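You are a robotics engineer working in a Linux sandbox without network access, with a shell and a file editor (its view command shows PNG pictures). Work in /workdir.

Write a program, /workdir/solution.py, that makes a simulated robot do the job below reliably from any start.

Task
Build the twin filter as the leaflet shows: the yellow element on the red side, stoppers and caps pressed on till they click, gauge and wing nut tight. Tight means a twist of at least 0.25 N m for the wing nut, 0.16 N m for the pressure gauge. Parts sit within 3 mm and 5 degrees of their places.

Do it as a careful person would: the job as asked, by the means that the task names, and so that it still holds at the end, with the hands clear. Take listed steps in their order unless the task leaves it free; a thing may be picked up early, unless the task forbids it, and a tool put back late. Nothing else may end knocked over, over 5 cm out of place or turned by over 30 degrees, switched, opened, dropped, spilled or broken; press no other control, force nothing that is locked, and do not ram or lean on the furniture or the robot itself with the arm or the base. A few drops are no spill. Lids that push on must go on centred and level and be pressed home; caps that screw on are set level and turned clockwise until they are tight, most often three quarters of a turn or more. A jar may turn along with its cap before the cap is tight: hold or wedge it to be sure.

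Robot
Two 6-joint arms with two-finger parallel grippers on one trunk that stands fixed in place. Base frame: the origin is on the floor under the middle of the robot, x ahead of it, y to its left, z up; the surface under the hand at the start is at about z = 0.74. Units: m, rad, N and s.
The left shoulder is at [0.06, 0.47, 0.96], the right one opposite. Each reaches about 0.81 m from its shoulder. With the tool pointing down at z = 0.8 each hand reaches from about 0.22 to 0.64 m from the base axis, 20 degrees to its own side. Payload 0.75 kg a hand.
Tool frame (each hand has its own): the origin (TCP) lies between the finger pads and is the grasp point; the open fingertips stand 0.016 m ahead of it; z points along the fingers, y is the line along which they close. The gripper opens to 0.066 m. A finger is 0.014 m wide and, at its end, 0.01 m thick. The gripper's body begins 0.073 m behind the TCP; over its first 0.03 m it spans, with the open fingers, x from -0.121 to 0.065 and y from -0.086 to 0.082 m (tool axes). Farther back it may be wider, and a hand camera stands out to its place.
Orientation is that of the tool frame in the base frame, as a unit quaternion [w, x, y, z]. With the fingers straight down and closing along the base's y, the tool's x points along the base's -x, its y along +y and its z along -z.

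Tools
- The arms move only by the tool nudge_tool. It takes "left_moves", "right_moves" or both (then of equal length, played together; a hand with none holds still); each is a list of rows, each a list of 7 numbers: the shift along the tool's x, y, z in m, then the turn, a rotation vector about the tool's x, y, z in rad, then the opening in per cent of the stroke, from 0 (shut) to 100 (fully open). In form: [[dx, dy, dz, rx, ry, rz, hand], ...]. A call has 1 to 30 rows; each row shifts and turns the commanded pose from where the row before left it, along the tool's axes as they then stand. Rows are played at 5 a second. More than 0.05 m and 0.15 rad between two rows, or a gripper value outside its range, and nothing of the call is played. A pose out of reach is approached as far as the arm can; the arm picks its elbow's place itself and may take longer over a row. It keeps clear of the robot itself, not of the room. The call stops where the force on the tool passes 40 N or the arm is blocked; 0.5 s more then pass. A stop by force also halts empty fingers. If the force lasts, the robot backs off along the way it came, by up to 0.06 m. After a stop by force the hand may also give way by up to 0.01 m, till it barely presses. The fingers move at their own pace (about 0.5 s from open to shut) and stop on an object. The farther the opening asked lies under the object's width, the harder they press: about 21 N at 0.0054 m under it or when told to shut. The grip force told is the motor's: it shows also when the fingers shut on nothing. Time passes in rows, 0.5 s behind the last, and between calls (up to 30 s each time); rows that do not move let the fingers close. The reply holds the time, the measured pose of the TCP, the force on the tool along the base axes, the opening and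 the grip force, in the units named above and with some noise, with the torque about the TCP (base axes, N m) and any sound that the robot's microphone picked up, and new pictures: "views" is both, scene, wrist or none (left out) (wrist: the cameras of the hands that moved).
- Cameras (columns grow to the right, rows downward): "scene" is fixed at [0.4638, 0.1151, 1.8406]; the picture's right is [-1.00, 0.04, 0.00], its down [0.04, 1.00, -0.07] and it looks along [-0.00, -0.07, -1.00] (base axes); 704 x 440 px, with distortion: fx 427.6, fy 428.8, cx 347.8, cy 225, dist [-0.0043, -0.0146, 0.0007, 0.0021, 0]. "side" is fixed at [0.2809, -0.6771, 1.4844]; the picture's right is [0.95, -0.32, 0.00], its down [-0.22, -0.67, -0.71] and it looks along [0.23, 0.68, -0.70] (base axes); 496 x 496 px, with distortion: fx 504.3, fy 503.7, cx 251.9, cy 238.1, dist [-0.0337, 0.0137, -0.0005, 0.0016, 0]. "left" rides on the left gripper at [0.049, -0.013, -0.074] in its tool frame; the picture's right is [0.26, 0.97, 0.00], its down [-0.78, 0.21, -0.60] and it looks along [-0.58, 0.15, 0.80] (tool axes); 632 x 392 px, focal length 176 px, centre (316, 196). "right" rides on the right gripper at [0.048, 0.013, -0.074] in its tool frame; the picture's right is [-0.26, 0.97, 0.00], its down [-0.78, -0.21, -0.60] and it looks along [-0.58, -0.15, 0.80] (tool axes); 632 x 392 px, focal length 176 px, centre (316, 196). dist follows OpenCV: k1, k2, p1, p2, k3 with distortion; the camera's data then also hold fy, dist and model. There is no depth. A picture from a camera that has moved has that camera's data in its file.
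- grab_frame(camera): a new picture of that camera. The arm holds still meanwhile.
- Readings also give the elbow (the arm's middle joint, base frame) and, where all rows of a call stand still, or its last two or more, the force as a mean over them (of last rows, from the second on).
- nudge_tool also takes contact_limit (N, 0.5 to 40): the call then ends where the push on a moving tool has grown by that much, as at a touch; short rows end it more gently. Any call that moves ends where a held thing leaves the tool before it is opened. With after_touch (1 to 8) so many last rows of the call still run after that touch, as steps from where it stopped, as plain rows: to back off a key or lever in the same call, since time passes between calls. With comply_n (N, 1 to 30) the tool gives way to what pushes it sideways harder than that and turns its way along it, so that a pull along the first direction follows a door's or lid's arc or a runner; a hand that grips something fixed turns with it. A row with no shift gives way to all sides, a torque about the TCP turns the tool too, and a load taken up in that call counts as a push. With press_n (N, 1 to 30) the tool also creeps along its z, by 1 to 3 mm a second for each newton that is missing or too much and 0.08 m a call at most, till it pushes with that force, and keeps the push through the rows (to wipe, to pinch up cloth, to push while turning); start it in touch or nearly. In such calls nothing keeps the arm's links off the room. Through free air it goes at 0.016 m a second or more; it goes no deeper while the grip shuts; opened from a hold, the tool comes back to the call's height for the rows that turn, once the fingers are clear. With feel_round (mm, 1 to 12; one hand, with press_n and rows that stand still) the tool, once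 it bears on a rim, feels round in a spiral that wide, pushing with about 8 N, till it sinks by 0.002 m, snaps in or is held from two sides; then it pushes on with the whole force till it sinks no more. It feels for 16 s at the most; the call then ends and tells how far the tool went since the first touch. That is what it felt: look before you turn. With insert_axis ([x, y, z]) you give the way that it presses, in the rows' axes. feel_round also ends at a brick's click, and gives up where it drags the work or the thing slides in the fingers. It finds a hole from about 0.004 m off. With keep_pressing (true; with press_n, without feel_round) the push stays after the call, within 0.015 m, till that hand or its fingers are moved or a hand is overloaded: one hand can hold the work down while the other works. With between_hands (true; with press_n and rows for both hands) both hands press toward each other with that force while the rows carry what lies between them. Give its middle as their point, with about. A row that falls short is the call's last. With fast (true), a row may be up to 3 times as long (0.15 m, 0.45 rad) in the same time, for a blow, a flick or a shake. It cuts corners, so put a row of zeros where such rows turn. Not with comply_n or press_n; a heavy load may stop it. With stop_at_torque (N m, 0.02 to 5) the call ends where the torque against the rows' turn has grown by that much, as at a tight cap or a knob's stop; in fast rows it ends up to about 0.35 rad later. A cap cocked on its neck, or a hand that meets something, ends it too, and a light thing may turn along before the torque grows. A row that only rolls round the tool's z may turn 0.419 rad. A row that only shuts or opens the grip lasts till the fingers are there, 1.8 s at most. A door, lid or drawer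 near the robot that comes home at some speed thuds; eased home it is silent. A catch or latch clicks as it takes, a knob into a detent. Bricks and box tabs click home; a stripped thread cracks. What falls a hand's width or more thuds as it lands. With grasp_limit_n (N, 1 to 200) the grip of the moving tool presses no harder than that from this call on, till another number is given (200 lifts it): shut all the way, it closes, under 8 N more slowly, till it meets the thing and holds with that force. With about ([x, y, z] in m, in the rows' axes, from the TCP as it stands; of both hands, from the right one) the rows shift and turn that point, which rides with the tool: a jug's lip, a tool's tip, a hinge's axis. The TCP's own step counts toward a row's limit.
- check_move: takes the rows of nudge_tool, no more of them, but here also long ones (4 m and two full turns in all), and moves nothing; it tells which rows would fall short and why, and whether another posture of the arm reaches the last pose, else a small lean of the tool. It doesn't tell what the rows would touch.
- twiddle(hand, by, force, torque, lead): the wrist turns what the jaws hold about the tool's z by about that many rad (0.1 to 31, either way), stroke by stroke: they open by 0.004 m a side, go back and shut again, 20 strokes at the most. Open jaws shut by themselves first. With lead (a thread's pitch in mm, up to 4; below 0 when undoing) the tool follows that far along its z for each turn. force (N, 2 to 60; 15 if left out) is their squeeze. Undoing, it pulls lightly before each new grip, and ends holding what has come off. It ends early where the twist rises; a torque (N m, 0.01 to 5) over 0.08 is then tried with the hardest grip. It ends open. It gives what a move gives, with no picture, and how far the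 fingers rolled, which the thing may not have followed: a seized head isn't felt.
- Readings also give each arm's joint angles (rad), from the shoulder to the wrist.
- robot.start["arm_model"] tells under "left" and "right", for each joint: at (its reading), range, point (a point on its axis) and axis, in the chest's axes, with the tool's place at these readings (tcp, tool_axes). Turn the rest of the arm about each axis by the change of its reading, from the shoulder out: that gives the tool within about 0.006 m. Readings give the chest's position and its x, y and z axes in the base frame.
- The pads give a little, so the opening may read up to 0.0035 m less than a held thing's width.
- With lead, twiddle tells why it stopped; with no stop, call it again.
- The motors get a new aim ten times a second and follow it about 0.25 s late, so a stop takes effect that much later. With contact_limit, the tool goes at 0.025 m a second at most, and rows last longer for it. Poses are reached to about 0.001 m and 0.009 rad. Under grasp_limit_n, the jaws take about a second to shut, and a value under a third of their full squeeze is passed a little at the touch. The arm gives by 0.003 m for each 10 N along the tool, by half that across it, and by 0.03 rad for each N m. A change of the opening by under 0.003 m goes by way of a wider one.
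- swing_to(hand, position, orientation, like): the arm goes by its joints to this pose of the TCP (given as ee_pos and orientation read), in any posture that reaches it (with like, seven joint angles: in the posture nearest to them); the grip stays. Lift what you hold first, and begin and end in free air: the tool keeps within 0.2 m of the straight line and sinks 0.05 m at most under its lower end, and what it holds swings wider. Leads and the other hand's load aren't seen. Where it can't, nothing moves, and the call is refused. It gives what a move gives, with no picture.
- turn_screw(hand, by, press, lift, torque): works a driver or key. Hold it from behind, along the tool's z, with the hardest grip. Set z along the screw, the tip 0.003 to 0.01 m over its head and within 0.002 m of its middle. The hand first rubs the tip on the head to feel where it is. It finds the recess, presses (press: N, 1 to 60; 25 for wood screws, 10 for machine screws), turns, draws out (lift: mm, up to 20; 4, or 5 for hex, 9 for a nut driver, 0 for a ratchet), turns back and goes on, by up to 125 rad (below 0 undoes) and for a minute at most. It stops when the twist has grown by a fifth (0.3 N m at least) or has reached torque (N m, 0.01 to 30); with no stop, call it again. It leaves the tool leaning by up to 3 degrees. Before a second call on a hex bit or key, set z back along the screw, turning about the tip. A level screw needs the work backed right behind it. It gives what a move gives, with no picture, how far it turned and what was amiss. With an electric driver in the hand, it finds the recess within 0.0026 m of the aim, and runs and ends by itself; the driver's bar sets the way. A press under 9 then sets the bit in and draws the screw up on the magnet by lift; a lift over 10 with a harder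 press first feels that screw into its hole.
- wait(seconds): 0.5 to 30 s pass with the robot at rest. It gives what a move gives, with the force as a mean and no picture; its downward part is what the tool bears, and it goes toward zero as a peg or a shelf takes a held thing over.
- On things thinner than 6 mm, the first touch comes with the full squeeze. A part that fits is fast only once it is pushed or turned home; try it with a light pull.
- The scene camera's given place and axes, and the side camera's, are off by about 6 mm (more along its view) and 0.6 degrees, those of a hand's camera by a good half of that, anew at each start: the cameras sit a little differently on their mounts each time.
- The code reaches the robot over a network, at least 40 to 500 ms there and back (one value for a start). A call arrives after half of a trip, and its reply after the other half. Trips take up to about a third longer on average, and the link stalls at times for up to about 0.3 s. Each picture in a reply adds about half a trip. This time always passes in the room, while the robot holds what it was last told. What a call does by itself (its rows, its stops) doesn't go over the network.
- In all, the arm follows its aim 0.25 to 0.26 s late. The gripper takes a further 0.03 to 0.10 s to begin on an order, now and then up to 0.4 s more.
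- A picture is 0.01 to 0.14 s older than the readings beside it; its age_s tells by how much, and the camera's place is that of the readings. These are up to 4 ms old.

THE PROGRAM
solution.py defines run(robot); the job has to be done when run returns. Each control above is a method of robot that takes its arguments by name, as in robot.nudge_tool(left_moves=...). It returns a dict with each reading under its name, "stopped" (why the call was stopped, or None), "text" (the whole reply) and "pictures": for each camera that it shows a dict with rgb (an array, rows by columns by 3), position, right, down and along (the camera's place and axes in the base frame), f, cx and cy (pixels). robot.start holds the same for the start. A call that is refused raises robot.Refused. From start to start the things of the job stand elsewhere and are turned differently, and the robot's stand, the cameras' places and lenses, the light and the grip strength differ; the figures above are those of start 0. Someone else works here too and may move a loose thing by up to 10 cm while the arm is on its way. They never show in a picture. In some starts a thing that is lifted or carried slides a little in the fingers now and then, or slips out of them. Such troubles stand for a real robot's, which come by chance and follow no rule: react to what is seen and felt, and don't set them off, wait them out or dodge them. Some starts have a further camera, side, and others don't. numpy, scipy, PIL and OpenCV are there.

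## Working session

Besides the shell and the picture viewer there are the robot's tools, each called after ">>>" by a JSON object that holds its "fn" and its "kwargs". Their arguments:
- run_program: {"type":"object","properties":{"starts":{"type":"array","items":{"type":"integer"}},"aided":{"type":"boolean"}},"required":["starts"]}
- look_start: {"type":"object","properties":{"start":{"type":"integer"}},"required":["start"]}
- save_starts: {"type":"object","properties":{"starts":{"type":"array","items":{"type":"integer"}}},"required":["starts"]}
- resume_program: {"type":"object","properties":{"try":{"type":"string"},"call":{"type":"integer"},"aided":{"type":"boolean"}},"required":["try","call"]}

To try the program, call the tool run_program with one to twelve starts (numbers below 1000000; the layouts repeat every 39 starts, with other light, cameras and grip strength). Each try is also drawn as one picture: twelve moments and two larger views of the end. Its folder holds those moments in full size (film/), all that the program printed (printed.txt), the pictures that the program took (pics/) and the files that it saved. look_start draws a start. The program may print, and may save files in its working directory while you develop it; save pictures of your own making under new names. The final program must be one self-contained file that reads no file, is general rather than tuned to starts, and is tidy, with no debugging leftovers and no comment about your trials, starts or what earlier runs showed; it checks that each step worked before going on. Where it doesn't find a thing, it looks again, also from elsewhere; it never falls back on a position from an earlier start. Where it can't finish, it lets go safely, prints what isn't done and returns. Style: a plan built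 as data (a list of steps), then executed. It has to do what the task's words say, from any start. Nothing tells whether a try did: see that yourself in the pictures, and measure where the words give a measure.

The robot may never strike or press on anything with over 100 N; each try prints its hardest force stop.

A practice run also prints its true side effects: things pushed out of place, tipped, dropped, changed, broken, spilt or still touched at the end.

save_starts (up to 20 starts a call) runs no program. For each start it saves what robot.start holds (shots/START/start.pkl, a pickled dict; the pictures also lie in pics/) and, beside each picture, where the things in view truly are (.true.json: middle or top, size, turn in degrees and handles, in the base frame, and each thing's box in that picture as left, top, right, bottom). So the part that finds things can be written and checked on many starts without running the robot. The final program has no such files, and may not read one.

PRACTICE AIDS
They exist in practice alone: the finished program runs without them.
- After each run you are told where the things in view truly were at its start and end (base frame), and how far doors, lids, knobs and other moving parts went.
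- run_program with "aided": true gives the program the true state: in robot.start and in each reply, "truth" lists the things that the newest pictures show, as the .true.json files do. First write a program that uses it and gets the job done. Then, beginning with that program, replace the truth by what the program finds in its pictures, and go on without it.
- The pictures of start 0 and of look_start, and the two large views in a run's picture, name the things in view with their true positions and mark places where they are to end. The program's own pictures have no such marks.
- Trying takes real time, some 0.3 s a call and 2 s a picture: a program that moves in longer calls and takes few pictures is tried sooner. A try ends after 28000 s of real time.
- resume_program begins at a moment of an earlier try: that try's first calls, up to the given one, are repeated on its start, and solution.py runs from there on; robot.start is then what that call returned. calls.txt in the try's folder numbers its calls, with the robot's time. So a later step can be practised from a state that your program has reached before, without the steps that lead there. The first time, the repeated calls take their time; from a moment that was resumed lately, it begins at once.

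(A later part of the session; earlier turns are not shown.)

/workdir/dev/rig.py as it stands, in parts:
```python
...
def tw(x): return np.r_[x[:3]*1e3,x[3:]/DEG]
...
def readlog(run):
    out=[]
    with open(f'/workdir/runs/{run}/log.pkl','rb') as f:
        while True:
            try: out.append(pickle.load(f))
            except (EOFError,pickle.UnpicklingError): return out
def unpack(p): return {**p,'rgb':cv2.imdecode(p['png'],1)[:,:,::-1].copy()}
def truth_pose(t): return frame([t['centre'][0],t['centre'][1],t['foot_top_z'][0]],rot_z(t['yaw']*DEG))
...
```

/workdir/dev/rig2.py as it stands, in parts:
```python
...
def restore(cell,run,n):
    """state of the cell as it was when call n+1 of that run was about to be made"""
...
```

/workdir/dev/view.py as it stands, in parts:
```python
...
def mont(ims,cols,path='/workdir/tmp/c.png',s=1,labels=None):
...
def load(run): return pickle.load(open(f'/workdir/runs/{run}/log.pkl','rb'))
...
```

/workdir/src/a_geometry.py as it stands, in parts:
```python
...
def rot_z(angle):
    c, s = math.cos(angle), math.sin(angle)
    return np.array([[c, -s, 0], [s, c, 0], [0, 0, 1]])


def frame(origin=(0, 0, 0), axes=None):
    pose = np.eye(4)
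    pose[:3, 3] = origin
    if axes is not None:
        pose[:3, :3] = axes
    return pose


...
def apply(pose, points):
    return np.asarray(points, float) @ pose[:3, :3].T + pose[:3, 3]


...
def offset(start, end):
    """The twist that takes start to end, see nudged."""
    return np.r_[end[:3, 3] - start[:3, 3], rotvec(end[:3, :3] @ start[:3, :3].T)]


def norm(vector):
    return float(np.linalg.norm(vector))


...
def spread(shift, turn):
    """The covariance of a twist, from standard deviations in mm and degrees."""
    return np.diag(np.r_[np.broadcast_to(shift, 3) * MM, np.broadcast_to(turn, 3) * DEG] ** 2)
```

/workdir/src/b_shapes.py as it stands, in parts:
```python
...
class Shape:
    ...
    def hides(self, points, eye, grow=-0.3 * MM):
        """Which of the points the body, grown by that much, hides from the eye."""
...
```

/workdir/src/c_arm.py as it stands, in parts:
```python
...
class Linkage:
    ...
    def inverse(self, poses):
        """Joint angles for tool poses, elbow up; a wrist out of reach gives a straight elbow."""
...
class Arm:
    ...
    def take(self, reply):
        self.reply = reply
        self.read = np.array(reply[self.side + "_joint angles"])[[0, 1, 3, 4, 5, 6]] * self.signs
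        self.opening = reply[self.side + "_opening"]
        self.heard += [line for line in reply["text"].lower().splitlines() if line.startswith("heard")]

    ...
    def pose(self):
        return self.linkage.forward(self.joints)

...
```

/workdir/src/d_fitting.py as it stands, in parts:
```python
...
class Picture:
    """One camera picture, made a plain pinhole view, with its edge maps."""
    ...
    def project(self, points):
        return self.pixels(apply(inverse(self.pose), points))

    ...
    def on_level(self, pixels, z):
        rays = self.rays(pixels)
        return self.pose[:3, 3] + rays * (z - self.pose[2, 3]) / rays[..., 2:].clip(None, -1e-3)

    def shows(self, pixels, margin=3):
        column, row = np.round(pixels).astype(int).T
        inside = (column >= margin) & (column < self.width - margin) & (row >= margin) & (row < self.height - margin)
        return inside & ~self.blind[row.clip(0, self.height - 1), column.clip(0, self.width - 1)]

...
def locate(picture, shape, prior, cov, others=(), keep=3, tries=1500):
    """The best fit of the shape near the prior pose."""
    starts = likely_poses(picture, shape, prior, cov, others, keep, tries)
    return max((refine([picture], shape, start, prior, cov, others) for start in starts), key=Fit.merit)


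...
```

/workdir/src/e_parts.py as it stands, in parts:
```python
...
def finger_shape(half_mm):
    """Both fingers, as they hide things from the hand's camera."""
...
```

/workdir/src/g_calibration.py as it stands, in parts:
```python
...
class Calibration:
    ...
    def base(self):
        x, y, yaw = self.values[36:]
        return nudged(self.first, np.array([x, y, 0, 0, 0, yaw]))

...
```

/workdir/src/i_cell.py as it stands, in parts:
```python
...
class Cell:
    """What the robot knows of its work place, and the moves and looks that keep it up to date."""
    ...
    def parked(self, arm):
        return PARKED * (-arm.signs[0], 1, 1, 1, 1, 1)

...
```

```bash
cd /workdir; cat dev/probe3.py dev/rig.py dev/rig2.py dev/view.py solution.py
```

```text
from rig2 import *
from j_handling import *
def log(s,seat,what):
    arm=s.arm;P=inverse(seat)@arm.pose@arm.held;st=s.cell.step
    s.say('   ',what,'at',np.r_[P[:3,3]*1e3,tilt(P)/DEG].round(1),'lag',(arm.lag()*1e3).round().astype(int),rel_truth(s.cell,st.kind,st.place))
Hand.log=log
def wanted(cell,arm,step):
    o=cell.other(arm);keep=o.read;o.read=cell.parked(o)-o.offsets;S=cell.space(arm);o.read=keep
    return S,np.array([rate_fittings(S,step,cell.base,tb[:,0],g.width*MM)[1].min(-1) for g,tb in zip(step.kind.grips,grasp_table(step.kind))])
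def stroke(H,step,seat,F):
    arm=H.arm;c=H.cell;g=H.goal(seat,H.height(seat))
    tools=np.array([seat@frame(axes=rot_z(-a))@inverse(seat)@g for a in np.arange(37)*5*DEG]);Q=arm.solve(tools)
    ok=(arm.room(Q)>-.02)&(c.space(arm).clearance(Q,arm.opening+.010)>.5*MM)&(np.abs(np.diff(Q,axis=0,prepend=Q[:1])).max(1)<.3);m=len(ok) if ok.all() else ok.argmin()
    H.say('  stroke',(m-1)*5,'lean %.0f'%(tilt(g@frame(axes=np.diag([1.,-1,-1])))/DEG),arm.side);hi=0;i=0
    for i in range(2,m,2):
        arm.follow(Q[i-1:i+1],wrench=push(g,arm.held,F));b=offset(tools[i],arm.pose)[5]/DEG
        H.log(seat,'turn %d behind %.1f tq %.2f q5 %.2f'%(i*5,b,arm.reply[arm.side+'_ft_torque'][2],arm.joints[4]))
        c.hi+=arm.lag()[5]>.025
        if c.hi>7 or arm.lag()[5]>.16 or any('crack' in h for h in arm.heard): return i*5,True
    return i*5,False
def screw(hands,H,step,seat,F):
    c=H.cell;part=H.arm.part;k=part.kind;c.hi=0;total=0
    for n in range(40):
        a,tight=stroke(H,step,seat,F);total+=a;arm=H.arm
        P=inverse(seat)@arm.pose@arm.held;H.let_go();part.on_base=step.seat@frame((0,0,P[2,3]),rot_z(heading(P[:3,0])));c.move_base(c.base)
        if tight or total>2900: H.say('  total',total);c.look(arm);H.withdraw(part);return
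        best=None
        for h in hands:
            o=c.other(h.arm);keep=o.read;o.read=c.parked(o)-o.offsets;S=c.space(h.arm,[part]);o.read=keep
            for grip,tb in zip(k.grips,grasp_table(k)):
                T=part.pose@frames(np.zeros(3),turns(2,AZIMUTHS))@tb[:,0][:,None]
                co=grip.cost+rate_stands(S,T,gape(grip),(.002,));r=stroke_runs(h.arm,T,co);sc=co-.5*r+3*(h is not H)+.7*np.abs(T[...,2,2]-arm.pose[2,2])
                if not k.round: sc[:,np.arange(24)%12!=0]=np.inf
                i=np.unravel_index(sc.argmin(),sc.shape)
                if best is None or sc[i]<best[0]: best=(sc[i],h,grip,inverse(part.pose)@T[i],r[i],LEANS[i[0]])
        _,h,grip,rel,r,lean=best;H.say('  next',h.arm.side,grip.width,'run',r*15,'lean %.0f'%(lean/DEG))
        if h is not H: H.withdraw(part);c.park(arm);H=h;arm=h.arm
        arm.jaws=gape(grip) if k.round else STROKE;arm.stay(2);H.reach(shifted(part.pose@rel,UP*2*MM))
        pic=c.look(arm);B=c.see_base(arm,pic);seat=B@step.seat;P=B@part.on_base
        f=locate(pic,k.shape,P,spread((.5,.5,1.5),(.3,.3,.1 if k.round else 6)),c.screens(pic,k.shape,P,arm),tries=600)
        P=nudged(P,offset(P,f.pose)*(0,0,1,0,0,1));H.say('  part %.2f'%f.score,tw(offset(B@part.on_base,f.pose)),'h %.1f total %d'%((inverse(seat)@P)[2,3]*1e3,total))
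        part.on_base=inverse(B)@P;H.take_hold(part,grip,P@rel,inverse(rel))
def do(hands,step,F):
    c=hands[0].cell;c.tag=step.name;c.step=step;res=[]
    for H in hands:
        S,w=wanted(c,H.arm,step)
        for p in c.parts:
            if p.kind is step.kind and p.on_base is None:
                p.pose=levelled(p.kind,p.pose);res.append(((rate_picks(S,p.kind,p.pose).min(-1)+w).min(),H,p,w))
    cost,H,p,w=min(res,key=lambda r:r[0]);H.say('STEP',step.name,H.arm.side,'%.1f'%cost)
    if not np.isfinite(cost): raise Trouble('not direct')
    c.park(c.other(H.arm));H.pick(p,w);H.bring(step);n=len(H.arm.heard);seat=H.insert(step)
    if step.way=='press': H.press(seat,n)
    if step.way=='screw': return screw(hands,H,step,seat,F)
    H.let_go();p.on_base=step.seat@frame(axes=rot_z(heading((inverse(seat)@p.pose)[:3,0])));c.move_base(c.base);H.withdraw(p);H.say('  DONE',rel_truth(c,step.kind,step.place))
def main(robot,steps,F=5):
    cell=Cell(Proxy(robot));attach(cell);cell.tag='cal';cell.survey();save_state(cell,'state.pkl');cell.tag='overview';cell.overview(0);cell.tag='scene2';cell.robot.grab_frame(camera='scene')
    cell.robot.truth=cell.robot.truth0();truth_parts(cell);hands=[Hand(cell,a) for a in cell.arms]
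    for st in steps:
        for attempt in range(2):
            try: do(hands,st,F);break
            except Trouble as e:
                cell.robot.say('TROUBLE',e);print(st.name,e)
                if any(a.part for a in cell.arms): return
                for a in cell.arms: a.lift(.05);cell.park(a)
                cell.robot.grab_frame(camera='scene');cell.robot.truth=cell.robot.truth0();refresh(cell)
def refresh(cell):
    old=cell.parts;cell.parts=[];truth_parts(cell);fixed=[p for p in old if p.on_base is not None]
    cell.parts=fixed+[p for p in cell.parts if not any(q.kind is p.kind and norm(q.middle-p.middle)<.02 for q in fixed)]
Proxy.truth0=lambda s:s.truth
"""development rig: logging proxy + minimal cell"""
import sys; sys.path[:0]=['/workdir/dev','/workdir/src']
import os
os.environ.setdefault('OPENBLAS_NUM_THREADS','1')
from g_calibration import *
import pickle,time
np.set_printoptions(precision=2,suppress=True,linewidth=200)
def tw(x): return np.r_[x[:3]*1e3,x[3:]/DEG]
class Proxy:
    def __init__(s,robot):
        s._r=robot;s.start=robot.start;s.Refused=robot.Refused;s.n=0;s.f=open('log.pkl','wb');s.t=open('log.txt','w');s.ctx=lambda:{};s.truth=robot.start.get('truth');s.now=0
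        s._dump('start',{},robot.start)
    def _dump(s,name,k,r):
        r=dict(r)
        if 'pictures' in r: r['pictures']={c:{**{a:b for a,b in p.items() if a!='rgb'},'png':cv2.imencode('.png',np.ascontiguousarray(p['rgb'][:,:,::-1]))[1]} for c,p in r['pictures'].items()}
        pickle.dump(dict(n=s.n,call=name,args=k,reply=r,ctx=s.ctx()),s.f);s.f.flush()
    def say(s,*a):
        print(f'[{s.n} {s.now:.0f}s]',*a,file=s.t,flush=True)
    def __getattr__(s,name):
        fn=getattr(s._r,name)
        def call(**k):
            r=fn(**k);s.n+=1;s.now=r.get('t',s.now)
            if r.get('truth'): s.truth=r['truth']
            s._dump(name,k,r)
            ex=[l for l in r['text'].split('\n') if not l.startswith(('left_','right_','chest','t:','stops so far','truth')) and 'joints allow' not in l and name!='grab_frame']
            if ex: s.say('TEXT',[e[:200] for e in ex])
            return r
        return call
def readlog(run):
    out=[]
    with open(f'/workdir/runs/{run}/log.pkl','rb') as f:
        while True:
            try: out.append(pickle.load(f))
            except (EOFError,pickle.UnpicklingError): return out
def unpack(p): return {**p,'rgb':cv2.imdecode(p['png'],1)[:,:,::-1].copy()}
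def truth_pose(t): return frame([t['centre'][0],t['centre'][1],t['foot_top_z'][0]],rot_z(t['yaw']*DEG))
PARK=np.array([0.6,-0.6,1.9,0,1.75,0])
class Cell0:
    def __init__(s,robot):
        s.robot=Proxy(robot);s.say=s.robot.say;s.arms={h:Arm(s.robot,h) for h in SIDES};s.bodies=[];s.tag=''
        s.robot.ctx=lambda:dict(tag=s.tag,**{h:dict(read=a.read,off=a.offsets,mount=a.mount,root=a.linkage.root,cmd=a.command,sense=a.sense,op=a.opening) for h,a in s.arms.items()})
    def other(s,arm): return [a for a in s.arms.values() if a is not arm][0]
    def space(s,arm,skip=()): return Space(arm,s.other(arm),[b for b in s.bodies if not any(b is k for k in skip)])
    def go(s,arm,q,load=None): arm.follow(s.space(arm).route(q,max(arm.opening,arm.jaws),load))
    def park(s,arm): s.go(arm,PARK*(1 if arm.side=='left' else -1,1,1,1,1,1))
    def look(s,arm):
        pic=Picture(s.robot.grab_frame(camera=arm.side)['pictures'][arm.side]);pic.pose=arm.pose@arm.mount
        return pic,[(finger_shape(round(arm.opening*500)),arm.pose)]
    def startup(s,n=7):
        for a in s.arms.values():
            q=PARK*(1 if a.side=='left' else -1,1,1,1,1,1);a.follow(s.space(a).between(a.joints,q,.04))
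        s.tag='fixed';pic=Picture(s.robot.grab_frame(camera='scene')['pictures']['scene'])
        if 'side' in s.robot.start['pictures']: s.robot.grab_frame(camera='side')
        f=scan(pic,BASE,(.24,.66,-.36,.36));base=frame([*f.pose[:2,3],TABLE],rot_z(heading(f.pose[:3,0])));del pic
        s.say('base',f.score,tw(offset(base,f.pose)))
        cal=s.cal=Calibration(s.arms.values(),base);rng=np.random.default_rng(0)
        roof=(Shape(slabs=[(box(150,900,-900,900),700,935),(box(660,900,-900,900),700,1150)],pitch=300),np.eye(4));s.bodies=[roof]
        s.tag='cal'
        for arm in s.arms.values():
            N=1500;sh=arm.linkage.shoulder
            P=np.c_[base[:2,3]+rng.uniform(-.3,.3,(N,2)),rng.uniform(.97,1.06,N)]
            R=pointing(rng.uniform(-np.pi,np.pi,N),rng.uniform(0,55*DEG,N))@turns(2,rng.uniform(-np.pi,np.pi,N))
            Q=arm.solve(frames(P,R));Q=Q[(arm.room(Q)>.1)&(np.abs(Q[:,3])<1.3)];Q=Q[s.space(arm).clearance(Q,STROKE)>.02]
            ok=[]
            key=apply(base,np.array([(x,y,25) for x in(-100,0,100) for y in(-50,50)])*MM)
            for q in Q:
                T=arm.linkage.forward(q);C=T@arm.mount;L=apply(inverse(C),key)
                ok.append((L[:,2]>.05).all() and (np.abs(L[:,:2]/L[:,2:])<(1.5,.95)).all() and finger_shape(33).hides(apply(inverse(T),key),arm.mount[:3,3]).sum()<=1)
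            Q=Q[ok];s.say(arm.side,len(Q),'views')
            for i in range(n):
                g=np.array([cal.gain(arm,q)+(rng.uniform(0,3) if i>5 else 0)-0.6*np.abs(q-arm.joints).max() for q in Q]);j=g.argmax();q=Q[j];Q=np.delete(Q,j,0)
                s.go(arm,q);miss=(arm.joints-q)*1e3;pic,ot=s.look(arm);cov=cal.doubt(arm)*1.5+spread(2,.4)
                f=locate(pic,BASE,cal.base,cov,ot,tries=4000 if i<3 else 800);f=refine([pic],BASE,f.pose,f.pose,spread(20,5),ot,(0.9,0.6))
                e=tw(offset(cal.base,f.pose))
                if f.score>.42: cal.add(arm,f)
                s.say(arm.side,'gain %.1f'%g[j],'score %.2f %d'%(f.score,f.count),'err',e,'miss',miss.round())
            s.park(arm)
            s.say(arm.side,'off',arm.offsets/DEG,'mount',tw(cal.values[18*cal.arms.index(arm)+6:][:6]),'root',tw(cal.values[18*cal.arms.index(arm)+12:][:6]))
        s.base=cal.base
        if s.robot.start.get('truth'): s.say('base vs truth',tw(offset(truth_pose(s.robot.start['truth'][0]),s.base)))
        s.robot.ctx0=None
def recal(run,nviews=99):
    """offline calibration from a log; the world is tied to the true base pose"""
    L=readlog(run)
    class R: start=L[0]['reply']
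    arms={h:Arm(R,h) for h in SIDES};B=truth_pose(R.start['truth'][0]);cal=Calibration(arms.values(),B)
    cal.firmness[36:,36:]=np.diag([.3*MM,.3*MM,.3*DEG])**2;cal.firmness[36:,36:]=np.linalg.inv(cal.firmness[36:,36:]);cal.cov=np.linalg.inv(cal.firmness);cnt={h:0 for h in SIDES}
    for e in L:
        if e['call']=='grab_frame' and e['ctx']['tag']=='cal':
            h=e['args']['camera'];a=arms[h];a.read=e['ctx'][h]['read'];pic,ot=view_of(e,a)
            f=locate(pic,BASE,cal.base,cal.doubt(a)*1.5+spread(2,.4),ot,tries=3000 if cnt[h]<3 else 500);f=refine([pic],BASE,f.pose,f.pose,spread(20,5),ot,(0.9,0.6))
            if f.score>.5 and cnt[h]<nviews: cal.add(a,f)
            else: print(h,tw(offset(cal.base,f.pose)))
            cnt[h]+=1
    return L,arms,cal
def view_of(e,a):
    c=e['ctx'][a.side];T=a.linkage.forward(c['read']+a.offsets);pic=Picture(unpack(e['reply']['pictures'][a.side]));pic.pose=T@a.mount
    return pic,[(finger_shape(round(c['op']*500)),T)]
"""development rig for the real Cell"""
import sys; sys.path[:0]=['/workdir/dev','/workdir/src']
import os
os.environ.setdefault('OPENBLAS_NUM_THREADS','1')
import builtins,pickle,time,traceback
import numpy as np
builtins.tw=lambda x:np.r_[x[:3]*1e3,x[3:]*180/np.pi]
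from rig import Proxy,readlog,unpack,truth_pose
from i_cell import *
K={k.name:k for k in KINDS}
def attach(cell):
    r=cell.robot;cell.tag=''
    r.ctx=lambda:dict(tag=cell.tag,base=cell.base,**{a.side:dict(read=a.read,off=a.offsets,mount=a.mount,root=a.linkage.root,cmd=a.command,sense=a.sense,op=a.opening,jaws=a.jaws,held=a.held,part=a.part and cell.parts.index(a.part),play=(a.play.terms.copy(),a.play.cov.copy())) for a in cell.arms},parts=[(p.kind.name,p.pose,p.cov,p.on_base) for p in cell.parts])
def save_state(cell,path):
    idx=lambda s:0 if s is LEAFLET else 1+BOARDS.index(s)
    c=cell.calibration
    pickle.dump(dict(fix=[(idx(s),T) for s,T in cell.fixtures],cal=(c.first,c.values,c.cov,[(cell.arms.index(v[0]),*v[1:]) for v in c.views])),open(path,'wb'))
def restore(cell,run,n):
    """state of the cell as it was when call n+1 of that run was about to be made"""
    L=None
    with open(f'/workdir/runs/{run}/log.pkl','rb') as f:
        while True:
            e=pickle.load(f)
            if e['n']==n: break
    x=e['ctx'];S=pickle.load(open(f'/workdir/runs/{run}/state.pkl','rb'))
    cell.fixtures=[((LEAFLET,*BOARDS)[i],T) for i,T in S['fix']];cell.base=x['base']
    c=cell.calibration=Calibration(cell.arms,S['cal'][0]);c.values,c.cov=S['cal'][1:3];c.views=[(cell.arms[v[0]],*v[1:]) for v in S['cal'][3]]
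    cell.parts=[Part(K[k],*r) for k,*r in x['parts']]
    for a in cell.arms:
        d=x[a.side];a.offsets,a.mount,a.linkage,a.command,a.sense,a.jaws,a.held=d['off'],d['mount'],Linkage(d['root']),d['cmd'],d['sense'],d['jaws'],d['held']
        a.part=None if d['part'] is None else cell.parts[d['part']];a.play.terms,a.play.cov=d['play']
def truth_parts(cell):
    T=cell.robot.truth;fix=cell.base@inverse(truth_pose(T[0]));fix=frame(cell.base[:3,3]-truth_pose(T[0])[:3,3])
    for t in T[1:]:
        k=K[t['name']];P=truth_pose(t);cov=spread((4,4,.8),(.4,.4,.1 if k.round else 3))
        if t['tilt']: P=frame(np.array(t['centre'])-UP*k.height*MM/2,P[:3,:3]);cov=spread(3,(t['tilt'],t['tilt'],.1 if k.round else 3))
        cell.parts.append(Part(k,fix@P,cov))
def rel_truth(cell,kind,place):
    """true centre of the nearest part of that kind, on the base, less its final place (mm)"""
    T=cell.robot.truth;b=[t for t in T if t['name']=='filter base']
    if b: cell._tb=b[0]
    B=truth_pose(cell._tb);c=[(apply(inverse(B),t['centre'])*1e3-np.array(place)-(0,0,kind.height/2),t) for t in T if t['name']==kind.name]
    if not c: return 'not in view'
    d,t=min(c,key=lambda x:norm(x[0]));return f"true {d.round(1)} tilt {t['tilt']} yaw {t['yaw']} base {cell._tb['centre'][:2]} {cell._tb['yaw']}"
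import cv2,numpy as np,pickle
def mont(ims,cols,path='/workdir/tmp/c.png',s=1,labels=None):
    H=max(i.shape[0] for i in ims);W=max(i.shape[1] for i in ims);out=[]
    for k,i in enumerate(ims):
        if i.ndim==2: i=np.dstack([i]*3)
        i=np.pad(np.clip(i,0,255).astype(np.uint8),((0,H-i.shape[0]),(0,W-i.shape[1]),(0,0)))
        i=np.ascontiguousarray(cv2.resize(i,None,fx=s,fy=s,interpolation=cv2.INTER_CUBIC if s>1 else cv2.INTER_AREA))
        if labels is not None: cv2.putText(i,str(labels[k]),(3,14),0,.5,(255,0,255),1)
        out.append(i)
    while len(out)%cols: out.append(out[0]*0)
    cv2.imwrite(path,np.vstack([np.hstack(out[r:r+cols]) for r in range(0,len(out),cols)])[:,:,::-1])
def load(run): return pickle.load(open(f'/workdir/runs/{run}/log.pkl','rb'))
def proj(P,X):
    d=X-P['position'];z=d@P['along']
    return np.stack([P['cx']+P['f']*(d@P['right'])/z,P['cy']+P.get('fy',P['f'])*(d@P['down'])/z],-1)
def rect(P,o,ex,ey,xr,yr,s=3,grid=10):
    xs=np.arange(xr[0],xr[1],1/s);ys=np.arange(yr[0],yr[1],1/s)
    uv=proj(P,o+xs[None,:,None]*1e-3*ex+ys[:,None,None]*1e-3*ey).astype(np.float32)
    im=cv2.remap(P['rgb'],uv[...,0],uv[...,1],cv2.INTER_CUBIC);im=(255*(im/255.)**.6).astype(np.uint8)
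    for x in range(-300,300,grid):
        for y in range(-300,300,grid):
            cv2.circle(im,(int((x-xr[0])*s),int((y-yr[0])*s)),1 if x%50 or y%50 else 2,(255,0,0) if x and y else (0,255,255),-1)
    return im
def overlay(pic,items,s=3,box=None,others=()):
    from d_fitting import visible_edges
    im=cv2.resize(pic.rgb,None,fx=s,fy=s,interpolation=cv2.INTER_CUBIC);allp=[]
    for k,(sh,T) in enumerate(items):
        _,px,_,_=visible_edges(pic,sh,T,others);allp.append(px)
        for u in px: cv2.circle(im,(int((u[0]+.5)*s*4),int((u[1]+.5)*s*4)),4,[(255,0,255),(0,255,255),(255,128,0)][k%3],-1,cv2.LINE_AA,2)
    if box=='auto':
        p=np.vstack(allp)
        box=(max(0,int(p[:,0].min()-10)),max(0,int(p[:,1].min()-10)),int(p[:,0].max()+10),int(p[:,1].max()+10)) if len(p) else None
    return im if box is None else im[int(box[1]*s):int(box[3]*s),int(box[0]*s):int(box[2]*s)]
import sys; sys.path.insert(0,'/workdir/dev')
from probe3 import *
def run(robot):
    k=int(os.getcwd().split('start')[-1])
    main(robot,PLAN[:1],(4,8)[k%2])
```

```bash
cd /workdir; cat > tmp/ov.py <<'E'
import sys; sys.path[:0]=['/workdir/dev','/workdir/src']
from rig2 import *
from view import *
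L=readlog(sys.argv[1])
ims=[]
for e in L:
    if e['ctx'].get('tag') in('overview','scene2') and e['reply'].get('pictures'):
        for c,p in e['reply']['pictures'].items(): ims.append(unpack(p)['rgb']);print(e['n'],c,e['reply']['t'])
mont(ims,3,s=0.9)
for t in L[0]['reply']['truth']: print(t)
E
python tmp/ov.py 011_start2 | cut -c1-260
```

```text
44 left 155.4
46 left 160.6
49 left 169.7
53 right 185.1
55 right 188.7
57 right 192.4Traceback (most recent call last):
  File "/workdir/tmp/ov.py", line 8, in <module>
    for c,p in e['reply']['pictures'].items(): ims.append(unpack(p)['rgb']);print(e['n'],c,e['reply']['t'])
                                                                                           ~~~~~~~~~~^^^^^
KeyError: 't'
```

View /workdir/tmp/c.png

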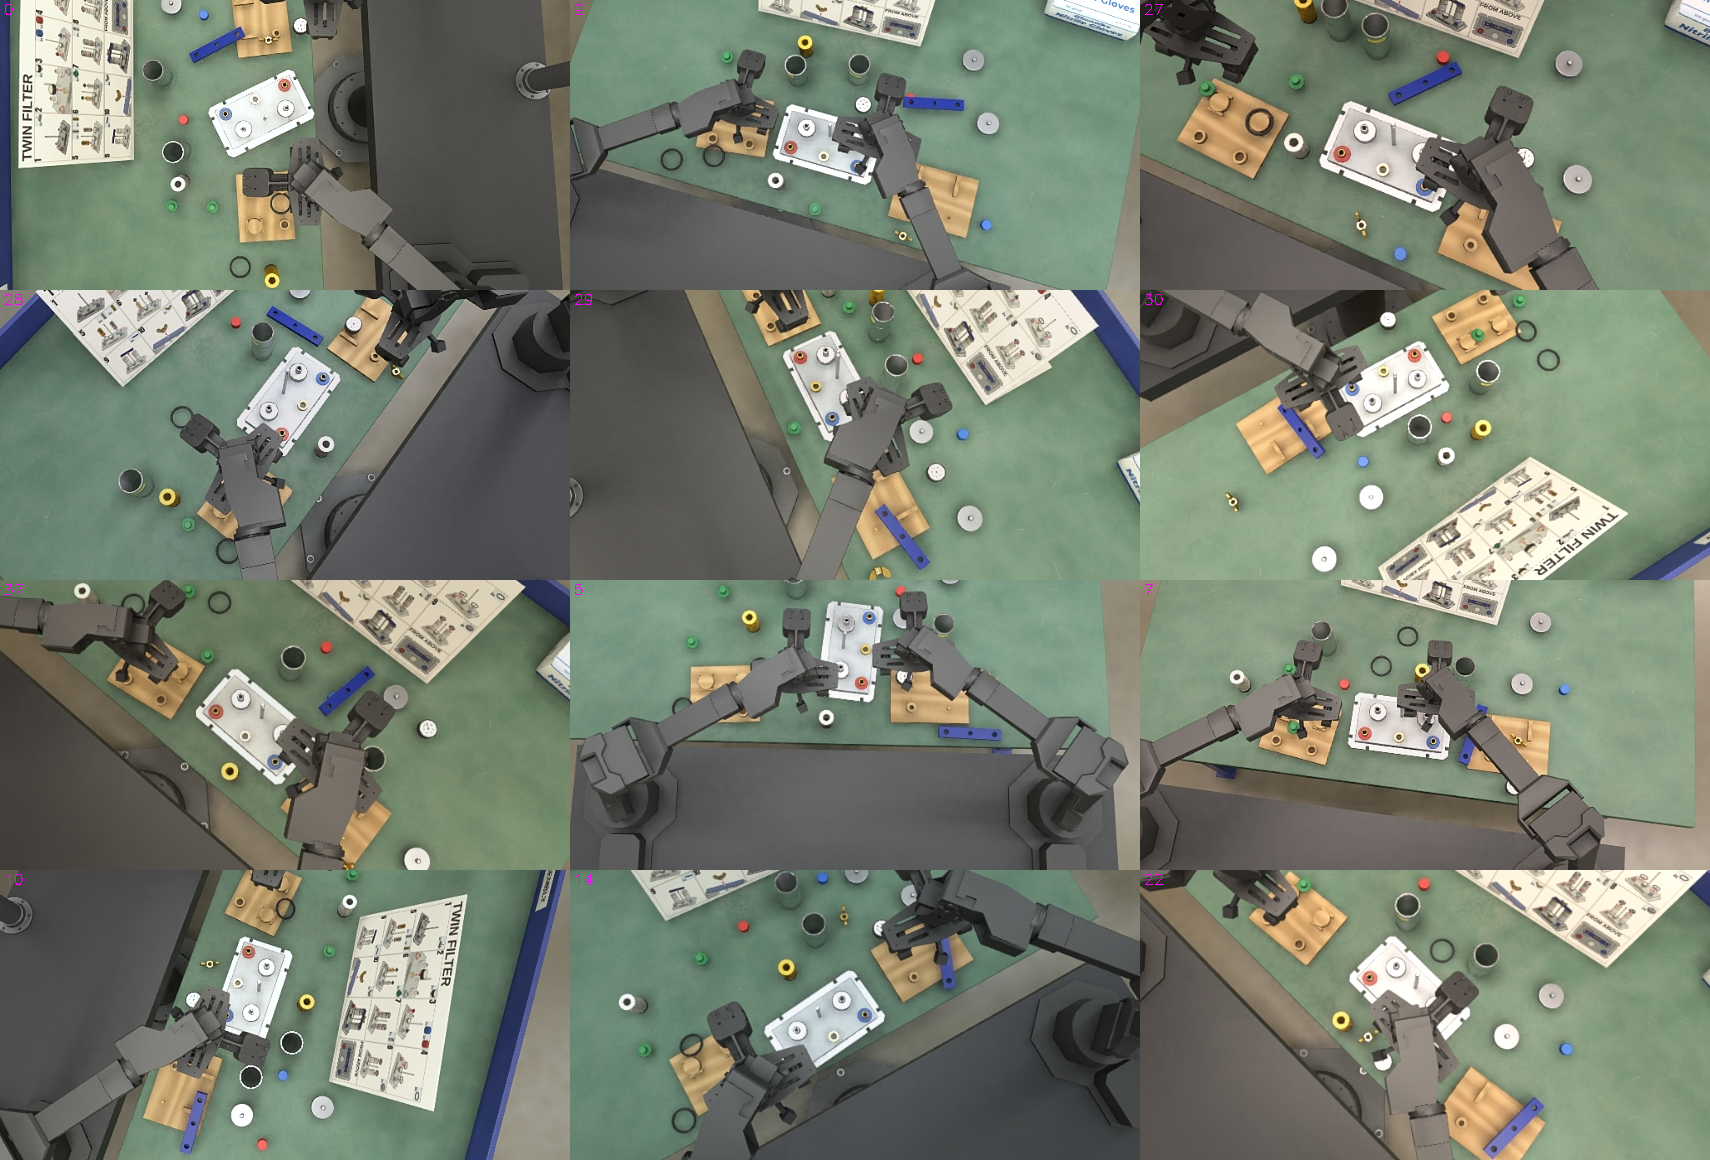

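```bash
cd /workdir; sed -i "s/,e\['reply'\]\['t'\])/)/" tmp/ov.py; python tmp/ov.py 011_start2 | cut -c1-200 | tail -22
```

```text
46 left
49 left
53 right
55 right
57 right
59 scene
{'name': 'filter base', 'centre': [0.369, 0.02, 0.832], 'size': [0.244, 0.14, 0.184], 'yaw': -89.0, 'tilt': 0, 'foot_top_z': [0.74, 0.924]}
{'name': 'seal ring', 'centre': [0.5, 0.03, 0.742], 'size': [0.054, 0.054, 0.005], 'yaw': -148.0, 'tilt': 0, 'foot_top_z': [0.74, 0.745]}
{'name': 'yellow filter element', 'centre': [0.483, 0.292, 0.777], 'size': [0.034, 0.034, 0.075], 'yaw': 46.0, 'tilt': 0, 'foot_top_z': [0.74, 0.815]}
{'name': 'polished tube', 'centre': [0.451, 0.202, 0.797], 'size': [0.05, 0.05, 0.115], 'yaw': 46.0, 'tilt': 0, 'foot_top_z': [0.74, 0.855]}
{'name': 'tube lid', 'centre': [0.533, -0.192, 0.755], 'size': [0.054, 0.054, 0.03], 'yaw': -20.0, 'tilt': 0, 'foot_top_z': [0.74, 0.77]}
{'name': 'seal ring', 'centre': [0.227, 0.047, 0.742], 'size': [0.054, 0.054, 0.005], 'yaw': 39.0, 'tilt': 0, 'foot_top_z': [0.74, 0.745]}
{'name': 'white filter element', 'centre': [0.5, 0.115, 0.777], 'size': [0.034, 0.034, 0.075], 'yaw': 98.0, 'tilt': 0, 'foot_top_z': [0.74, 0.815]}
{'name': 'polished tube', 'centre': [0.468, -0.317, 0.797], 'size': [0.05, 0.05, 0.115], 'yaw': 153.0, 'tilt': 0, 'foot_top_z': [0.74, 0.855]}
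{'name': 'tube lid', 'centre': [0.536, -0.418, 0.755], 'size': [0.054, 0.054, 0.03], 'yaw': 95.0, 'tilt': 0, 'foot_top_z': [0.74, 0.77]}
{'name': 'blue yoke', 'centre': [0.33, -0.206, 0.765], 'size': [0.15, 0.026, 0.012], 'yaw': -175.0, 'tilt': 16, 'foot_top_z': [0.749, 0.782]}
{'name': 'green stopper', 'centre': [0.212, 0.196, 0.754], 'size': [0.032, 0.032, 0.027], 'yaw': -118.0, 'tilt': 46, 'foot_top_z': [0.731, 0.777]}
{'name': 'red port cap', 'centre': [0.598, -0.016, 0.749], 'size': [0.024, 0.024, 0.018], 'yaw': 157.0, 'tilt': 0, 'foot_top_z': [0.74, 0.758]}
{'name': 'green stopper', 'centre': [0.595, 0.161, 0.753], 'size': [0.032, 0.032, 0.027], 'yaw': 37.0, 'tilt': 0, 'foot_top_z': [0.74, 0.767]}
{'name': 'blue port cap', 'centre': [0.545, -0.337, 0.749], 'size': [0.024, 0.024, 0.018], 'yaw': 179.0, 'tilt': 0, 'foot_top_z': [0.74, 0.758]}
{'name': 'wing nut', 'centre': [0.226, -0.299, 0.753], 'size': [0.048, 0.018, 0.027], 'yaw': -59.0, 'tilt': 0, 'foot_top_z': [0.74, 0.767]}
{'name': 'pressure gauge', 'centre': [0.253, -0.082, 0.757], 'size': [0.04, 0.04, 0.035], 'yaw': -24.0, 'tilt': 0, 'foot_top_z': [0.74, 0.775]}
```

View /workdir/tmp/c.png

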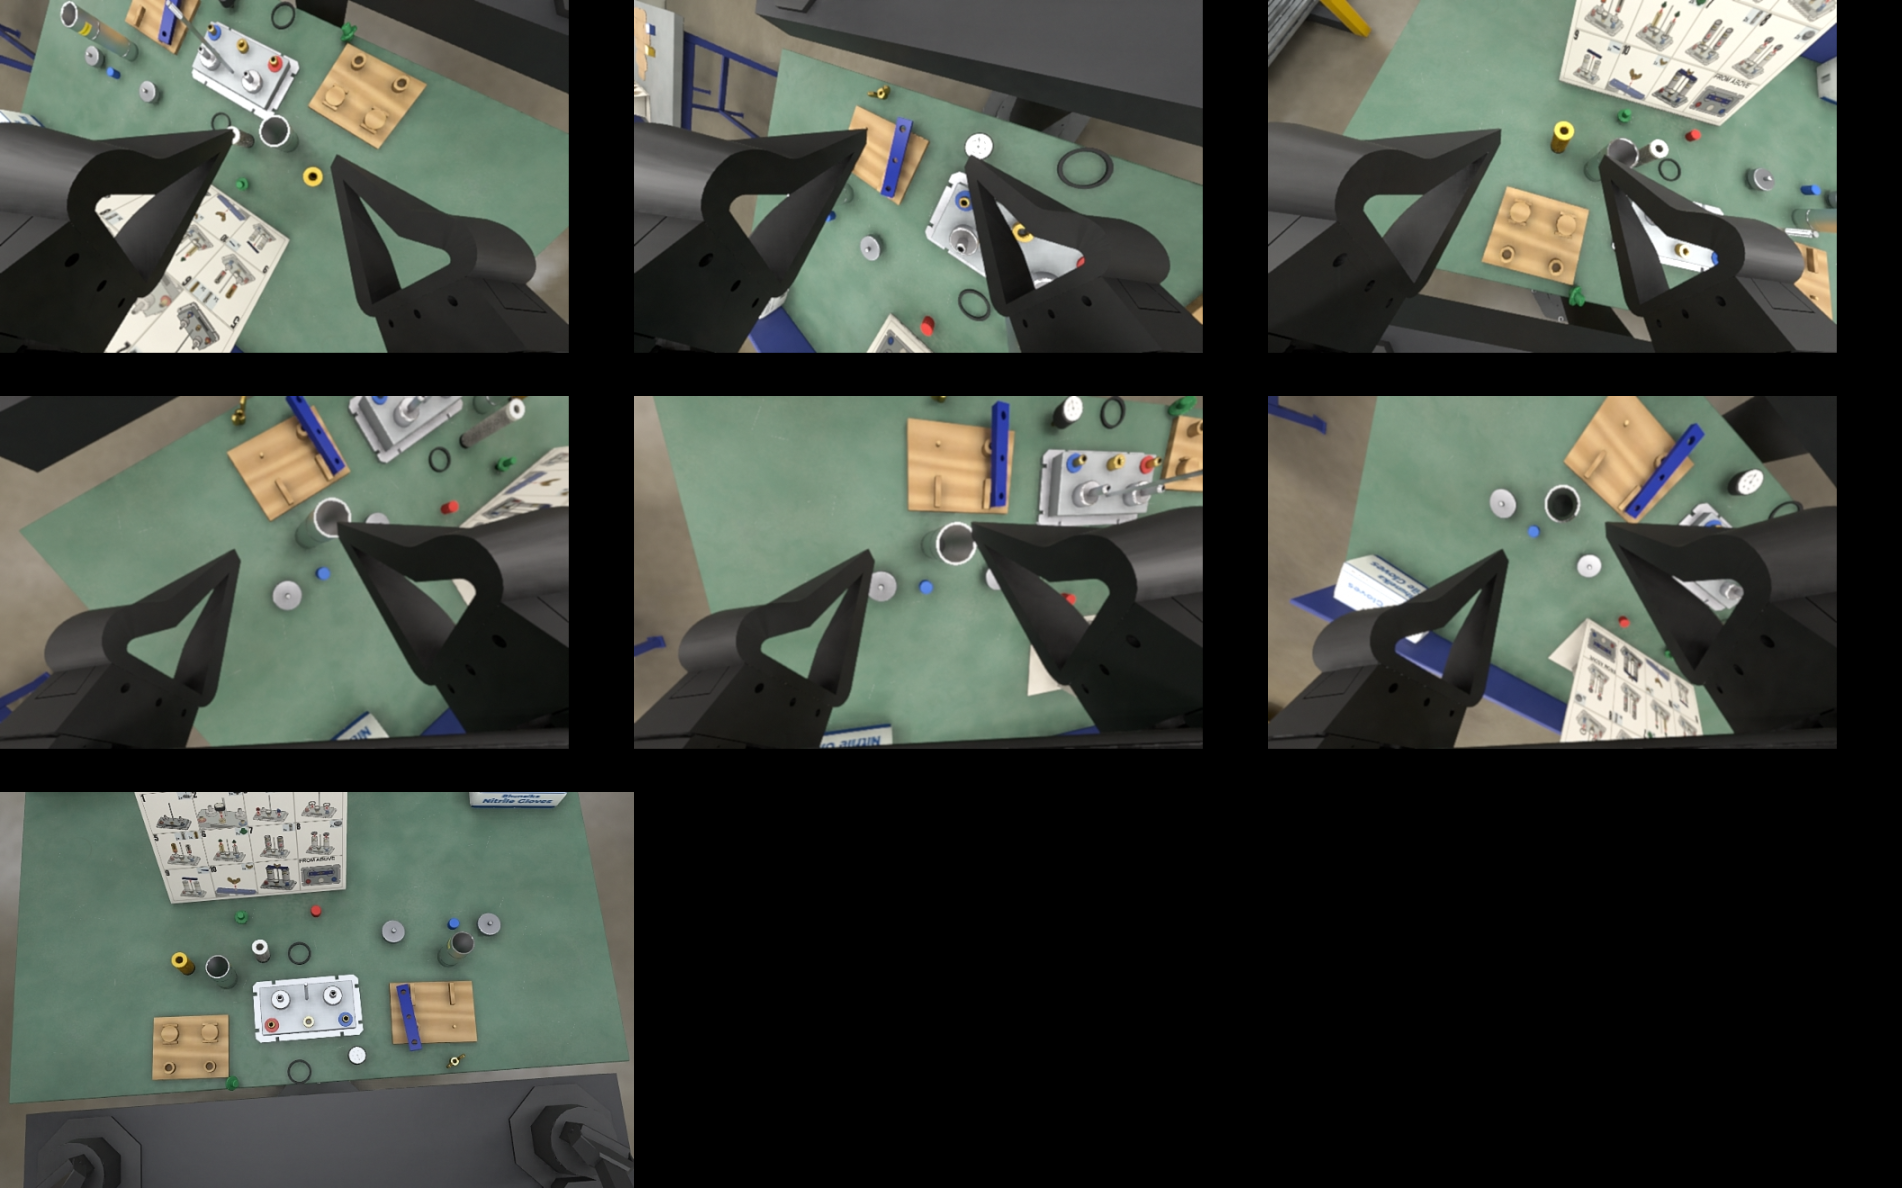

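```bash
cd /workdir; cat > dev/data.py <<'E'
"""offline detection dataset from the logs"""
from rig2 import *
class R0:
    def __init__(s,start): s.start=start;s.say=lambda *a:None
def load_case(run,which=0):
    """cell (as after the survey), wrist pictures, raw scene picture, truth moved into the cell's frame"""
    E=[];start=None
    with open(f'/workdir/runs/{run}/log.pkl','rb') as f:
        while True:
            try: e=pickle.load(f)
            except (EOFError,pickle.UnpicklingError): break
            if start is None: start=e['reply']
            if e['ctx'].get('tag') in('overview','scene2'):
                if e['reply'].get('pictures'): E.append(e)
                if e['ctx']['tag']=='scene2': break
    cell=Cell(R0(start));restore(cell,run,E[0]['n']);pics=[];T={}
    for e in E:
        for c,p in e['reply']['pictures'].items():
            pic=Picture(unpack(p));pic.screens=[];pic.name=c
            if c in SIDES:
                a=cell.arms[SIDES.index(c)];a.take(e['reply']);pic.pose=a.pose@a.mount;pic.screens=[(finger_shape(round(a.opening*500)),a.pose)]
            pics.append(pic)
    for a in cell.arms: a.read=cell.parked(a)-a.offsets
    truth=list(start['truth'])
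    for e in E:
        for t in e['reply'].get('truth') or []:
            if not any(u['name']==t['name'] and norm(np.subtract(u['centre'],t['centre']))<.01 for u in truth): truth.append(t)
    fix=cell.base@inverse(truth_pose([t for t in truth if t['name']=='filter base'][0]))
    fix=frame(cell.base[:3,3]-truth_pose(truth[0])[:3,3])
    return cell,pics[:-1],pics[-1],[dict(t,centre=apply(fix,t['centre'])) for t in truth if t['name']!='filter base']
E
cat > tmp/col.py <<'E'
import sys; sys.path[:0]=['/workdir/dev','/workdir/src']
from data import *
from view import *
import collections
S=collections.defaultdict(list);crops=collections.defaultdict(list)
for k in range(8):
    cell,pics,scene,truth=load_case(f'011_start{k}')
    f=locate(scene,BASE,cell.base,spread(12,1),tries=3000);scene.pose=cell.base@inverse(f.pose)@scene.pose
    print(k,len(truth),'%.2f'%f.score,tw(offset(cell.base,f.pose)),end=' ')
    for pic in pics+[scene]:
        spots=np.mgrid[.25:.6:.01,-.6:.6:.01,TABLE:TABLE+1].reshape(3,-1).T
        def vis(P):
            ok=pic.shows(pic.project(P),12)&(apply(inverse(pic.pose),P)[:,2]>.05)
            for s,T in pic.screens: ok&=~s.hides(apply(inverse(T),P),apply(inverse(T),pic.pose[:3,3]),4*MM)
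            return ok
        px=pic.project(spots[vis(spots)]).round().astype(int);C=pic.rgb[px[:,1],px[:,0]].astype(float)
        C=C[(C[:,1]>1.08*C[:,0])&(C[:,1]>C[:,2])];mat=np.median(C,0)
        if pic.name!='left' or pic is pics[0]: print(mat.astype(int),end='')
        im=(pic.rgb/mat*(90,130,105)).clip(0,255).astype(np.uint8)
        for t in truth:
            P=np.array([t['centre']])
            if vis(P)[0]:
                u=pic.project(P)[0];r=max(t['size'])*.75*pic.focal[0]/apply(inverse(pic.pose),P)[0,2]
                crops[t['name']].append(cv2.warpAffine(im,np.array([[r/24,0,u[0]-r],[0,r/24,u[1]-r]]),(48,48),flags=cv2.INTER_CUBIC|cv2.WARP_INVERSE_MAP))
    print()
rng=np.random.default_rng(0)
mont([crops[n][i] for n in crops for i in rng.permutation(len(crops[n]))[np.arange(26)%len(crops[n])]],26,s=1.4)
E
python tmp/col.py
```

```text
0 15 0.64 [ 9.16 -3.8   4.42 -0.53 -0.38  0.11] [126 148 119][114 135 107][121 142 114][115 136 109][126 151 124]
1 15 0.66 [-7.39 -1.4  -6.7   0.02 -0.38  0.02] [137 168 139][122 151 126][122 149 124][130 159 133][110 139 119]
2 15 0.73 [ 11.74   2.89 -12.1    0.02  -0.13   0.09] [113 140 119][111 134 113][121 147 125][122 147 125][ 98 124 108]
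3 15 0.66 [ 2.86 -2.14 -1.35 -0.01 -0.84  0.17] [134 166 145][130 164 140][121 152 130][134 170 145][115 142 121]
4 15 0.63 [ 2.33 10.03 -4.86  0.42 -0.77  0.21] [138 174 159][ 97 125 108][ 97 125 108][ 97 124 107][139 172 151]
5 15 0.67 [ 16.03 -11.09  10.11  -0.15  -0.82  -0.75] [112 139 121][126 157 136][124 153 134][115 144 123][121 150 130]
6 15 0.72 [ 8.45 -4.46  5.84 -0.27 -0.17 -0.25] [154 181 156][130 160 138][131 162 139][131 161 139][124 153 131]
7 15 0.68 [ 7.47 -2.08  9.24 -0.17 -0.8   0.72] [142 159 133][157 177 147][144 162 134][149 169 140][132 152 127]
```

View /workdir/tmp/c.png

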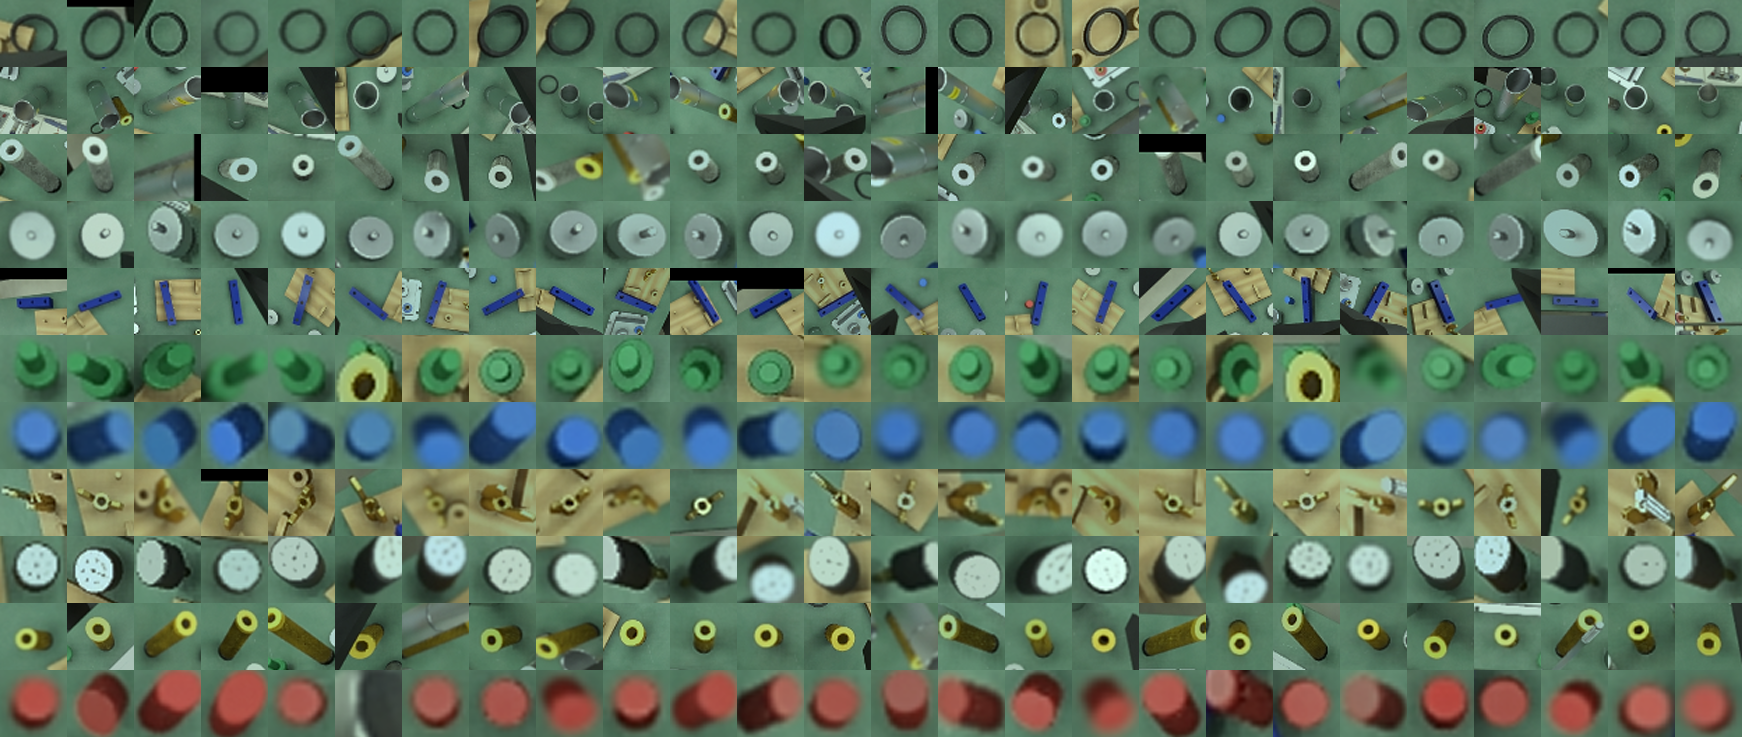

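```bash
cd /workdir; cat > tmp/col2.py <<'E'
import sys; sys.path[:0]=['/workdir/dev','/workdir/src']
from data import *
import collections
from scipy.cluster.vq import kmeans2
S=collections.defaultdict(list)
for k in range(8):
    cell,pics,scene,truth=load_case(f'011_start{k}')
    f=locate(scene,BASE,cell.base,spread(12,1),tries=3000);scene.pose=cell.base@inverse(f.pose)@scene.pose
    for pic in pics+[scene]:
        eye=pic.pose[:3,3];px=np.mgrid[0:pic.width:2,0:pic.height:2].reshape(2,-1).T;P=pic.on_level(px,TABLE)
        ok=(P[:,0]>.23)&(P[:,0]<.62)&(np.abs(P[:,1])<.6);px,P=px[ok],P[ok]
        def hid(s,T,g): return s.hides(apply(inverse(T),P),apply(inverse(T),eye),g*MM)
        ok=~np.any([hid(s,T,5) for s,T in pic.screens+[cell.fixtures[0],(BASE,cell.base)]],0);px,P=px[ok],P[ok]
        C=pic.rgb[px[:,1],px[:,0]].astype(float);mat=np.median(C[(C[:,1]>1.08*C[:,0])&(C[:,1]>C[:,2])],0);C=C/mat*(125,150,128)
        bodies=[(K[t['name']].shape,frame(np.array(t['centre'])-UP*K[t['name']].height*MM/2,rot_z(t['yaw']*DEG)),t) for t in truth]
        big=np.array([hid(s,T,6+t['tilt']/2) for s,T,t in bodies]);n=big.sum(0)
        for (s,T,t),b in zip(bodies,big):
            if not t['tilt']: S[t['name']].append(C[hid(s,T,-1)&(n==1)])
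        wood=hid(*cell.fixtures[1],-3)|hid(*cell.fixtures[2],-3);S['wood'].append(C[wood&(n==0)][::5])
        S['mat'].append(C[(n==0)&~hid(*cell.fixtures[1],8)&~hid(*cell.fixtures[2],8)][::20])
for n in S:
    X=np.vstack(S[n]);c,l=kmeans2(np.sqrt(X+12),5,minit='++',seed=1,iter=30);o=np.argsort(c.sum(1))
    print(n,len(X),*[f'{(c[i]**2-12).round().astype(int)}{(l==i).mean():.2f}' for i in o])
pickle.dump({n:np.vstack(v) for n,v in S.items()},open('tmp/colours.pkl','wb'))
E
python tmp/col2.py
```

```text
seal ring 1167 [32 37 30]0.11 [52 57 50]0.28 [67 70 63]0.42 [88 97 85]0.12 [132 140 123]0.08
yellow filter element 3842 [75 58 17]0.32 [112  87  26]0.33 [118 119  84]0.04 [173 143  52]0.06 [246 224 115]0.26
polished tube 12938 [58 63 56]0.11 [84 95 83]0.26 [105 117 102]0.35 [148 146 130]0.23 [226 222 217]0.04
tube lid 7118 [80 90 83]0.10 [141 143 141]0.09 [185 183 184]0.28 [218 216 216]0.27 [251 246 249]0.25
white filter element 3360 [38 43 35]0.03 [78 77 68]0.16 [112 110 100]0.36 [144 142 130]0.19 [241 236 233]0.27
green stopper 2167 [35 86 46]0.13 [ 60 116  72]0.14 [ 81 142  94]0.25 [ 98 159 109]0.32 [116 181 128]0.16
red port cap 708 [98 34 27]0.12 [118  48  40]0.14 [162  78  68]0.11 [236  95  88]0.44 [226 116 108]0.19
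blue port cap 815 [ 32  57 101]0.23 [ 56  85 125]0.09 [ 89 125 176]0.14 [ 98 142 225]0.42 [124 163 231]0.12
wing nut 959 [95 69 21]0.14 [137  98  37]0.33 [157 129  71]0.21 [198 170 106]0.21 [232 214 161]0.11
pressure gauge 3635 [42 42 35]0.25 [87 89 81]0.09 [151 149 143]0.07 [235 228 226]0.33 [262 257 260]0.26
wood 16795 [111  81  45]0.03 [168 133  90]0.05 [205 165 115]0.23 [224 183 131]0.39 [239 202 148]0.30
mat 28008 [27 26 22]0.01 [102 102  89]0.06 [117 138 117]0.25 [128 152 130]0.54 [146 164 144]0.14
blue yoke 2329 [22 29 73]0.14 [ 35  47 115]0.09 [64 69 93]0.04 [ 53  68 166]0.53 [ 91 100 179]0.19
```

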